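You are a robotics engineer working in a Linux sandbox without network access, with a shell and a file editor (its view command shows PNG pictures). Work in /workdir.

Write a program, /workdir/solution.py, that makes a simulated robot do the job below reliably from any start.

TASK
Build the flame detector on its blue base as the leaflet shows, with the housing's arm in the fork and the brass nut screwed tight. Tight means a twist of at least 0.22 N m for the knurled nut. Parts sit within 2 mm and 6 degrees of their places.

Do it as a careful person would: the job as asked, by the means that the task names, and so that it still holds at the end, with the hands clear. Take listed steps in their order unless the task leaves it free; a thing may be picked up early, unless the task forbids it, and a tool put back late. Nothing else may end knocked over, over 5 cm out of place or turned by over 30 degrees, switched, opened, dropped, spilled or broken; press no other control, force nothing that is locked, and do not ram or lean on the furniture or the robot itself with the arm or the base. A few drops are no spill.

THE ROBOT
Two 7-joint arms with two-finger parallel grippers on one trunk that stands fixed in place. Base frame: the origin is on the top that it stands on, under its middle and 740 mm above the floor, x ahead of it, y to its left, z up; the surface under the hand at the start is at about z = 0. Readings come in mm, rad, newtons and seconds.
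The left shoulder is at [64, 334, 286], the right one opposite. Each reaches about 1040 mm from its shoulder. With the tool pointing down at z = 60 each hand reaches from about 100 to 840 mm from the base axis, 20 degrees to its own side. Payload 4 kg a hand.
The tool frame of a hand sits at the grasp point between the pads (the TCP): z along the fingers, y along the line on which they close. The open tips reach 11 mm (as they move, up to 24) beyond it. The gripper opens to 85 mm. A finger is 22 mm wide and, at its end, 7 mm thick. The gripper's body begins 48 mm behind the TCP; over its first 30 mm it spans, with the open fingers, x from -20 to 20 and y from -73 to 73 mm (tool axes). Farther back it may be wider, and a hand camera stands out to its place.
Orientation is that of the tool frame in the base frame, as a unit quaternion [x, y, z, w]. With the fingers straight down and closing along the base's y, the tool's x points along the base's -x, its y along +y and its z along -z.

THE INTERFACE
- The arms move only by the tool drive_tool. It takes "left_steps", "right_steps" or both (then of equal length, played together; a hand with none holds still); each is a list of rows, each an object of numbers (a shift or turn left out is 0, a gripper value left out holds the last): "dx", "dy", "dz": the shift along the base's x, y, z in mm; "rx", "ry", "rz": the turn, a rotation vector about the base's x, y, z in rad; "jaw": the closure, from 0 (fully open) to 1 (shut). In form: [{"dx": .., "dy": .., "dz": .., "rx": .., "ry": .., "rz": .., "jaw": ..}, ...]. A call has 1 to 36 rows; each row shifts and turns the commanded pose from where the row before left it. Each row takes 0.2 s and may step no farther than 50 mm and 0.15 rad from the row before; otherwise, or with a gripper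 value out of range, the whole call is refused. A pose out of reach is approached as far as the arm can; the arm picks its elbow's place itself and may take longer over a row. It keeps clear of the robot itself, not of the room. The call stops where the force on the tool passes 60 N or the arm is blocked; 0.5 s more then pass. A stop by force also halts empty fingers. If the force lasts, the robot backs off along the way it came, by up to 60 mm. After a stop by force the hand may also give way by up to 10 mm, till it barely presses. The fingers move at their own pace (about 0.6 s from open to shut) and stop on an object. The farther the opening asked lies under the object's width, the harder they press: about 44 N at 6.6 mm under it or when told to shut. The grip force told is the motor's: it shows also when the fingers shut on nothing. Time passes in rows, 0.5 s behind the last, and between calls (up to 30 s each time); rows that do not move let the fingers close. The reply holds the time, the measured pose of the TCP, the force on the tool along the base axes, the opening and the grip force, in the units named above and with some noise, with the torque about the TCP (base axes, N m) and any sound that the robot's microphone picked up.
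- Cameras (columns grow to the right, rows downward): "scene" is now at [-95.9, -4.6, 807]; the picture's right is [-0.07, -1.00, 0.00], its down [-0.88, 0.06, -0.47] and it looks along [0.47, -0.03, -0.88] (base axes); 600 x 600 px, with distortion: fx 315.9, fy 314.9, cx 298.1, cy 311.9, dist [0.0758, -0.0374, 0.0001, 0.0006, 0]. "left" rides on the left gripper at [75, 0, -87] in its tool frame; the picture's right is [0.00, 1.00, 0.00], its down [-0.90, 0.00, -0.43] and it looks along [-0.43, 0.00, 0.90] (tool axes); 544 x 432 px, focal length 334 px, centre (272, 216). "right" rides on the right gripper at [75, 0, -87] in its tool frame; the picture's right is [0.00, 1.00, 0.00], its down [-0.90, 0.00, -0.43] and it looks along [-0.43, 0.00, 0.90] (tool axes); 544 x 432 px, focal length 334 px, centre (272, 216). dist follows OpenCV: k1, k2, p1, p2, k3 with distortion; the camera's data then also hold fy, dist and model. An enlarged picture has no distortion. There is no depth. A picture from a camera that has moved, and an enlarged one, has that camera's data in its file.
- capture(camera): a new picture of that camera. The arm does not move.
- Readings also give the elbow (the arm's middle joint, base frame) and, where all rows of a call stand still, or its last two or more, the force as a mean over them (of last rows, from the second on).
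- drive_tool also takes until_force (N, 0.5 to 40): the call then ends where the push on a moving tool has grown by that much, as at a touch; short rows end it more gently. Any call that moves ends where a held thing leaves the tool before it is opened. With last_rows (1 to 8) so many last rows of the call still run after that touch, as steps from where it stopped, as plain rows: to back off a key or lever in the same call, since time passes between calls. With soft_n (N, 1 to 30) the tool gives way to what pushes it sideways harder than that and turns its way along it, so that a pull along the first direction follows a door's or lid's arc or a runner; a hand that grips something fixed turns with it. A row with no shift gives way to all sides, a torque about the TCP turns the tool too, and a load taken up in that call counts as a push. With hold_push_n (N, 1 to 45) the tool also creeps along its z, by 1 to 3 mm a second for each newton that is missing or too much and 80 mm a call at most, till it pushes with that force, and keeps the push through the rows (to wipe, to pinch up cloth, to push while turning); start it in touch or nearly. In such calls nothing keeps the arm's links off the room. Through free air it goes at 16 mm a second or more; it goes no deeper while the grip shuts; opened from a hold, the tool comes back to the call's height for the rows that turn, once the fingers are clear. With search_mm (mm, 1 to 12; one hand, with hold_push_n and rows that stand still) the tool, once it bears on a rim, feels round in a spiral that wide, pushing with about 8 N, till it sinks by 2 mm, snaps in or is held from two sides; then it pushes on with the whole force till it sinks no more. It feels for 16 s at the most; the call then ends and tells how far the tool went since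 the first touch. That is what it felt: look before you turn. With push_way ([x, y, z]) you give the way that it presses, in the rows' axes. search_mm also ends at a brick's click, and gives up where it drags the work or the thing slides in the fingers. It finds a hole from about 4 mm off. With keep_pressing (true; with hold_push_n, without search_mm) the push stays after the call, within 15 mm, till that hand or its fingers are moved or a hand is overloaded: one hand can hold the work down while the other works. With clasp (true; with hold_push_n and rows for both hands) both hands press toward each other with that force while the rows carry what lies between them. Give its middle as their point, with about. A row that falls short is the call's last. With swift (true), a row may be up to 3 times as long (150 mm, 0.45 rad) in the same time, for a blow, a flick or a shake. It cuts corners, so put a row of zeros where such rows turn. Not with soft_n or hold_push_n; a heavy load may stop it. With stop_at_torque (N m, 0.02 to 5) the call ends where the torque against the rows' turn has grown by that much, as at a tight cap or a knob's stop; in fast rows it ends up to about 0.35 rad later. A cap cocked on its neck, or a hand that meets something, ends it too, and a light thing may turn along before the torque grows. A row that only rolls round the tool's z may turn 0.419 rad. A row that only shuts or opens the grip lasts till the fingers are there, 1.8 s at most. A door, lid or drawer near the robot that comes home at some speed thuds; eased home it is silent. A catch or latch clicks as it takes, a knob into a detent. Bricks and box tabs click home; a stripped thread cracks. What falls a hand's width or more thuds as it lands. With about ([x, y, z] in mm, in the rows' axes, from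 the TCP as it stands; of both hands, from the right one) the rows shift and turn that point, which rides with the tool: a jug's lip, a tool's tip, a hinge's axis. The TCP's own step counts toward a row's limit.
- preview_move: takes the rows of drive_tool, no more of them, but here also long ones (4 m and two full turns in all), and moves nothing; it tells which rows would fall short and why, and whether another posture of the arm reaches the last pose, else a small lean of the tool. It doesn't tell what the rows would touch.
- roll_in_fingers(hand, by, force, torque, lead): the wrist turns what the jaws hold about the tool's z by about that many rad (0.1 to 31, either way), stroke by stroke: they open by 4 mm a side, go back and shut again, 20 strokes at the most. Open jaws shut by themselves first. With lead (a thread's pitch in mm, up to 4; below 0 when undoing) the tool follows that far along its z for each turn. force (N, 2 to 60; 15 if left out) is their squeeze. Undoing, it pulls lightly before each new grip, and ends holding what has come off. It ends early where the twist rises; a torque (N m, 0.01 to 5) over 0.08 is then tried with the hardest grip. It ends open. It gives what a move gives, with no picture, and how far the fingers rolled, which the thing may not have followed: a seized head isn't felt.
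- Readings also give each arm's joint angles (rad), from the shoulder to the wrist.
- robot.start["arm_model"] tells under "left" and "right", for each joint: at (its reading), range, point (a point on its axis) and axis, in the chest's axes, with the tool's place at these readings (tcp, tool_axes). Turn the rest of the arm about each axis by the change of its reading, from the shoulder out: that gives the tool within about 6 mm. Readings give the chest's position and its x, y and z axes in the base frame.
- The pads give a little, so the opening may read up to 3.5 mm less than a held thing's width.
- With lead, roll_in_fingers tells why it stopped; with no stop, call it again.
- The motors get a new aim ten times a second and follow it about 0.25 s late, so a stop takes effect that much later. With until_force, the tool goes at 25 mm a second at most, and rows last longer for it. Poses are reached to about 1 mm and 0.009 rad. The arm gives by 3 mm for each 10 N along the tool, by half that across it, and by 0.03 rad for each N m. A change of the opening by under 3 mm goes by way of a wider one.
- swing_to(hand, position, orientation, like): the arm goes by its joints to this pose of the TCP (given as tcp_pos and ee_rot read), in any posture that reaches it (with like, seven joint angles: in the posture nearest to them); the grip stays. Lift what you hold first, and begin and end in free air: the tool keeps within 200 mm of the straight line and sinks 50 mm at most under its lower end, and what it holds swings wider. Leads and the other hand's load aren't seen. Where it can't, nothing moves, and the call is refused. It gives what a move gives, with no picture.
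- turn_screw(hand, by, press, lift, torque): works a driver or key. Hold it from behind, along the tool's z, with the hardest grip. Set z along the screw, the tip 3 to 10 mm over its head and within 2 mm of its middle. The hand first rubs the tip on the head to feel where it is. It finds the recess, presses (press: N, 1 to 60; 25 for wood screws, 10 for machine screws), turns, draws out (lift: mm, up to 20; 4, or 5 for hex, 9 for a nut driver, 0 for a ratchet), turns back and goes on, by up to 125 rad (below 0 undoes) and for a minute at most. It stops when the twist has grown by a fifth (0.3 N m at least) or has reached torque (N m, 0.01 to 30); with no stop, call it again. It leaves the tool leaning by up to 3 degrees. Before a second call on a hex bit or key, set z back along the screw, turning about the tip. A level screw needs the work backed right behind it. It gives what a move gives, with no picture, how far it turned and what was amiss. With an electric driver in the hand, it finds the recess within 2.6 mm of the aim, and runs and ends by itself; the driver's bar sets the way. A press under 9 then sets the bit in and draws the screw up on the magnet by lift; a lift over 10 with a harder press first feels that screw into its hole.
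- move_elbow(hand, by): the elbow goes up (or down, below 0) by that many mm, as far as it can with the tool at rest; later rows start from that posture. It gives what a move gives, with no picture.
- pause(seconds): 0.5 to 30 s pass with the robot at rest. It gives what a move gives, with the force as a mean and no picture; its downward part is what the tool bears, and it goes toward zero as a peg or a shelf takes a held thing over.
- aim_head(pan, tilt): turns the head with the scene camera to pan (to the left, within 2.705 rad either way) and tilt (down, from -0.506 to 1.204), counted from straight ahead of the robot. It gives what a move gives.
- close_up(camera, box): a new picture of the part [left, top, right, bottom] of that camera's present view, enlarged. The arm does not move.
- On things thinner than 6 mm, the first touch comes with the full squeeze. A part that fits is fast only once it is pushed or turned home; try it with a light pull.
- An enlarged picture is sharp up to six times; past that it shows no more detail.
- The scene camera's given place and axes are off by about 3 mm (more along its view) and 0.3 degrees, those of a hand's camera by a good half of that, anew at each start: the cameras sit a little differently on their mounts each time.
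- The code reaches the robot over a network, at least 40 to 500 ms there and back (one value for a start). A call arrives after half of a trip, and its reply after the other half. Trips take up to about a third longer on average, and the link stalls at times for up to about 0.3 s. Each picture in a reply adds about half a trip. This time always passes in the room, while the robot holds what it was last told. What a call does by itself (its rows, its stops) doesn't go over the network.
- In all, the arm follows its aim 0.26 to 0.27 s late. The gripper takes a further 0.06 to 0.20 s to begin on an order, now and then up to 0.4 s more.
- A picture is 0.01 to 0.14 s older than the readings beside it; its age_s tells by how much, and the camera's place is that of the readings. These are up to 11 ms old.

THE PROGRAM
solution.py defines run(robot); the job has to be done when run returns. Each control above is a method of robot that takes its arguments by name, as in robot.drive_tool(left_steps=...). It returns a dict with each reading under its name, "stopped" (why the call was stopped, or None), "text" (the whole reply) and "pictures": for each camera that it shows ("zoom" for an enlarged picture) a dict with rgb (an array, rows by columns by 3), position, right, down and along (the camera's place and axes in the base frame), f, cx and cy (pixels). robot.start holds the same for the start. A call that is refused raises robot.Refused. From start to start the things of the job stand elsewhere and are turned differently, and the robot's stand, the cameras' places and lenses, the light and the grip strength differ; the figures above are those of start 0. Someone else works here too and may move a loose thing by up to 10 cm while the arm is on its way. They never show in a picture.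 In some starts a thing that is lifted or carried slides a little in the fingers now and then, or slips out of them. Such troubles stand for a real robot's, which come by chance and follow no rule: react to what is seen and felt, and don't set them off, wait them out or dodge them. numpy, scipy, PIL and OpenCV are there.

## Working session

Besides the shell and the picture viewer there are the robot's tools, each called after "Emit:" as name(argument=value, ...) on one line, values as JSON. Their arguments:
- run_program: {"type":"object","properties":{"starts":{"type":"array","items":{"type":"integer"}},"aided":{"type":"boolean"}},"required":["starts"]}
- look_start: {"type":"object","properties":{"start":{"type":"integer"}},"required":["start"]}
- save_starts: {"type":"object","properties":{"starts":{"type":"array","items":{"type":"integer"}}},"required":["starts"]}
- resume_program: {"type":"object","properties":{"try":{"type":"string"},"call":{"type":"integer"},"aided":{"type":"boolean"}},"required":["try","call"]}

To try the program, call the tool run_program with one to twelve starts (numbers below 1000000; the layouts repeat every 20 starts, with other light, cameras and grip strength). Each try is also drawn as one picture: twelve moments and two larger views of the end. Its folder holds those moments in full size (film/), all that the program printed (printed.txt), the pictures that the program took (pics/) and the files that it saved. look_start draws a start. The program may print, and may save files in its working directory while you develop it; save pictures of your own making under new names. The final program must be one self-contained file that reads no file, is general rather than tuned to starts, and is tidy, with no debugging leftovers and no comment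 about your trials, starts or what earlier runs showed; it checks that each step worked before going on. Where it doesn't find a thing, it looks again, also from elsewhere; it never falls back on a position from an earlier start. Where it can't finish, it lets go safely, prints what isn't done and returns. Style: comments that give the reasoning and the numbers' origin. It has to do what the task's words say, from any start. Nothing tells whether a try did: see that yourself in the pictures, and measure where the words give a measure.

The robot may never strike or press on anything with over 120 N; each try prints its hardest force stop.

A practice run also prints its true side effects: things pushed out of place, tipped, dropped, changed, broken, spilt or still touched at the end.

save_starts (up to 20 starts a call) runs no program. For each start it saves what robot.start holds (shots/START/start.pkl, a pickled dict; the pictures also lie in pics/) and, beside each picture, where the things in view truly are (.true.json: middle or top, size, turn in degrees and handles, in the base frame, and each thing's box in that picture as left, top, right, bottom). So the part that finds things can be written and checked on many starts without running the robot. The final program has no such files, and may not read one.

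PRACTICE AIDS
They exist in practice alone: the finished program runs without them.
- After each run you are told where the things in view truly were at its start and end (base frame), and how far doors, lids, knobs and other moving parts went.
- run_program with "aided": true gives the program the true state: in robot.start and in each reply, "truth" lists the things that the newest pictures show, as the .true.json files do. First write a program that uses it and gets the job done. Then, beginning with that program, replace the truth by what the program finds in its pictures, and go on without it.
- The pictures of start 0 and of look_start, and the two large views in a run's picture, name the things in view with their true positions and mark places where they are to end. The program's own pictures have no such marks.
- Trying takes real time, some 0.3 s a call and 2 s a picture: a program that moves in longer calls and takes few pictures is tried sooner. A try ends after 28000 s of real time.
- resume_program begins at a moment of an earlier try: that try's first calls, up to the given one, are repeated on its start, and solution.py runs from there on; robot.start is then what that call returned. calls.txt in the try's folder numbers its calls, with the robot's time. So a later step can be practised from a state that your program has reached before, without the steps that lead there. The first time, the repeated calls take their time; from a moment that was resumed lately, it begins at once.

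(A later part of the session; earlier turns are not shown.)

View /workdir/m.png

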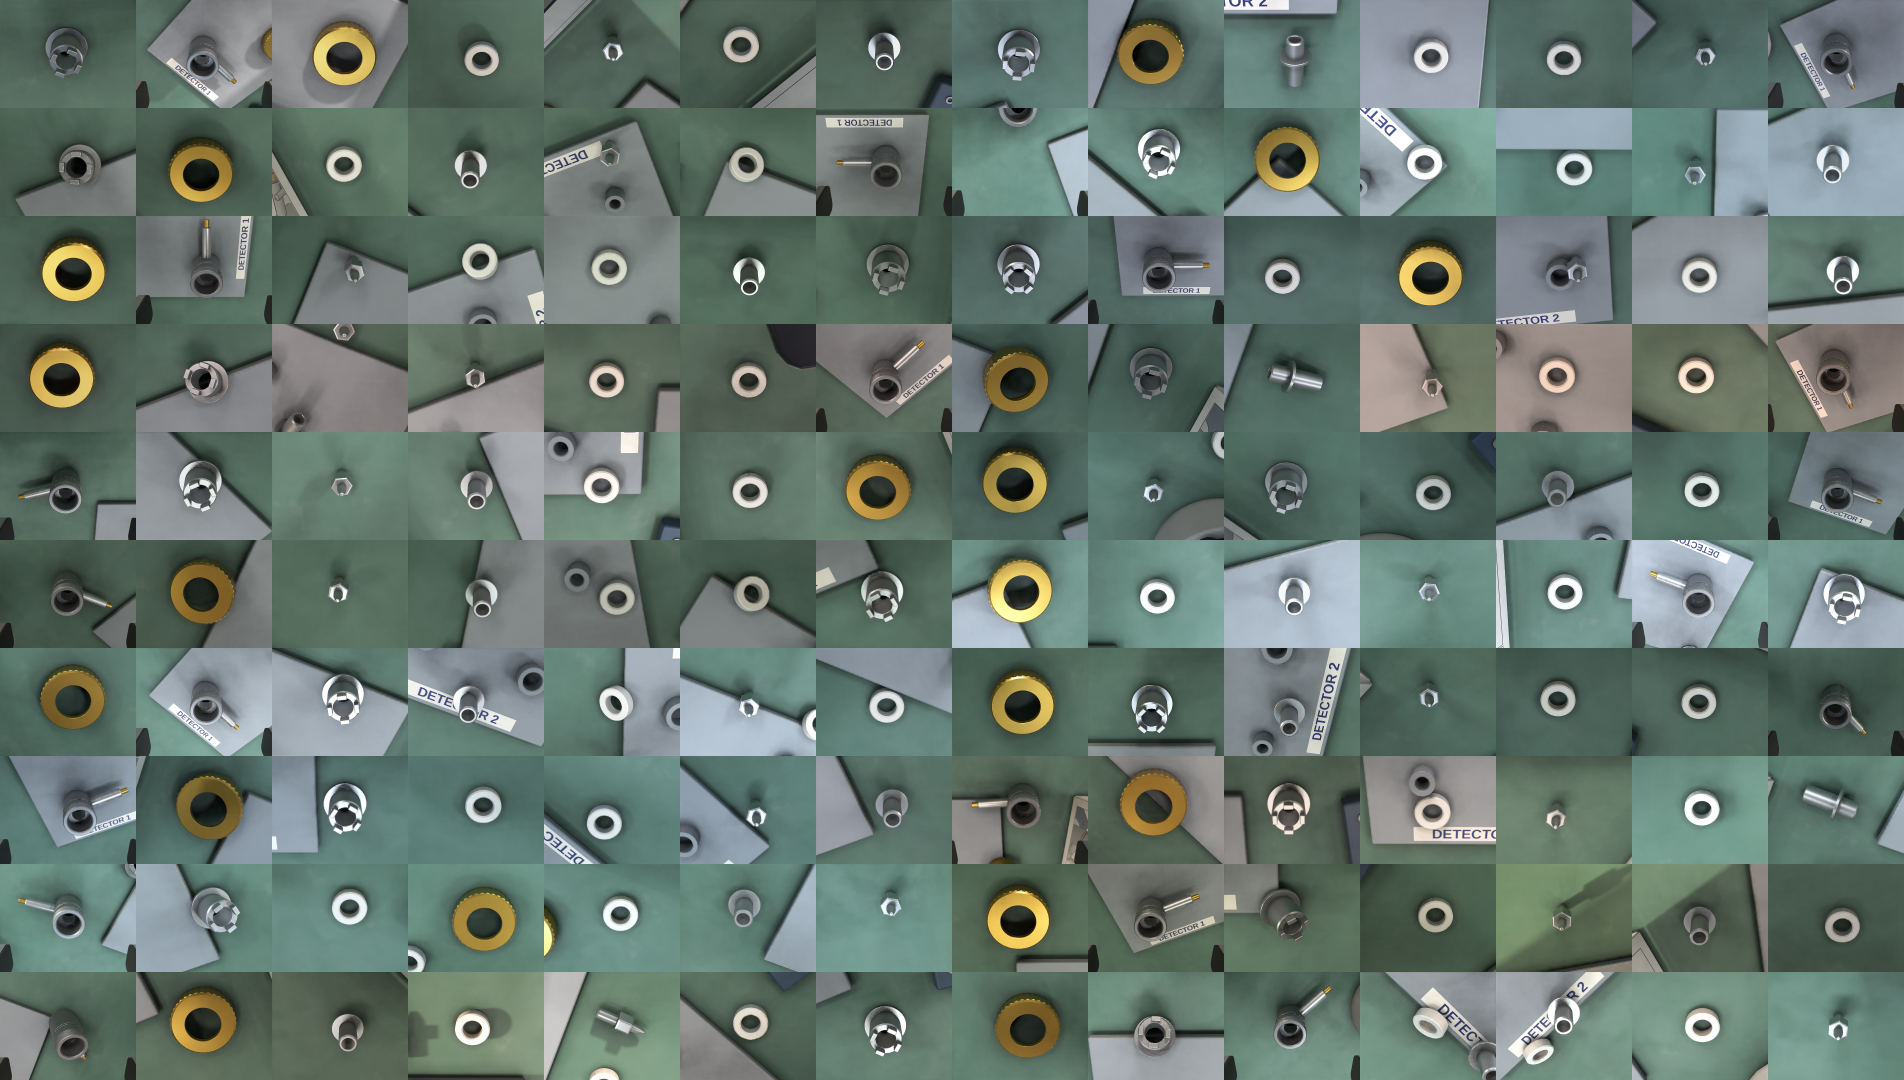

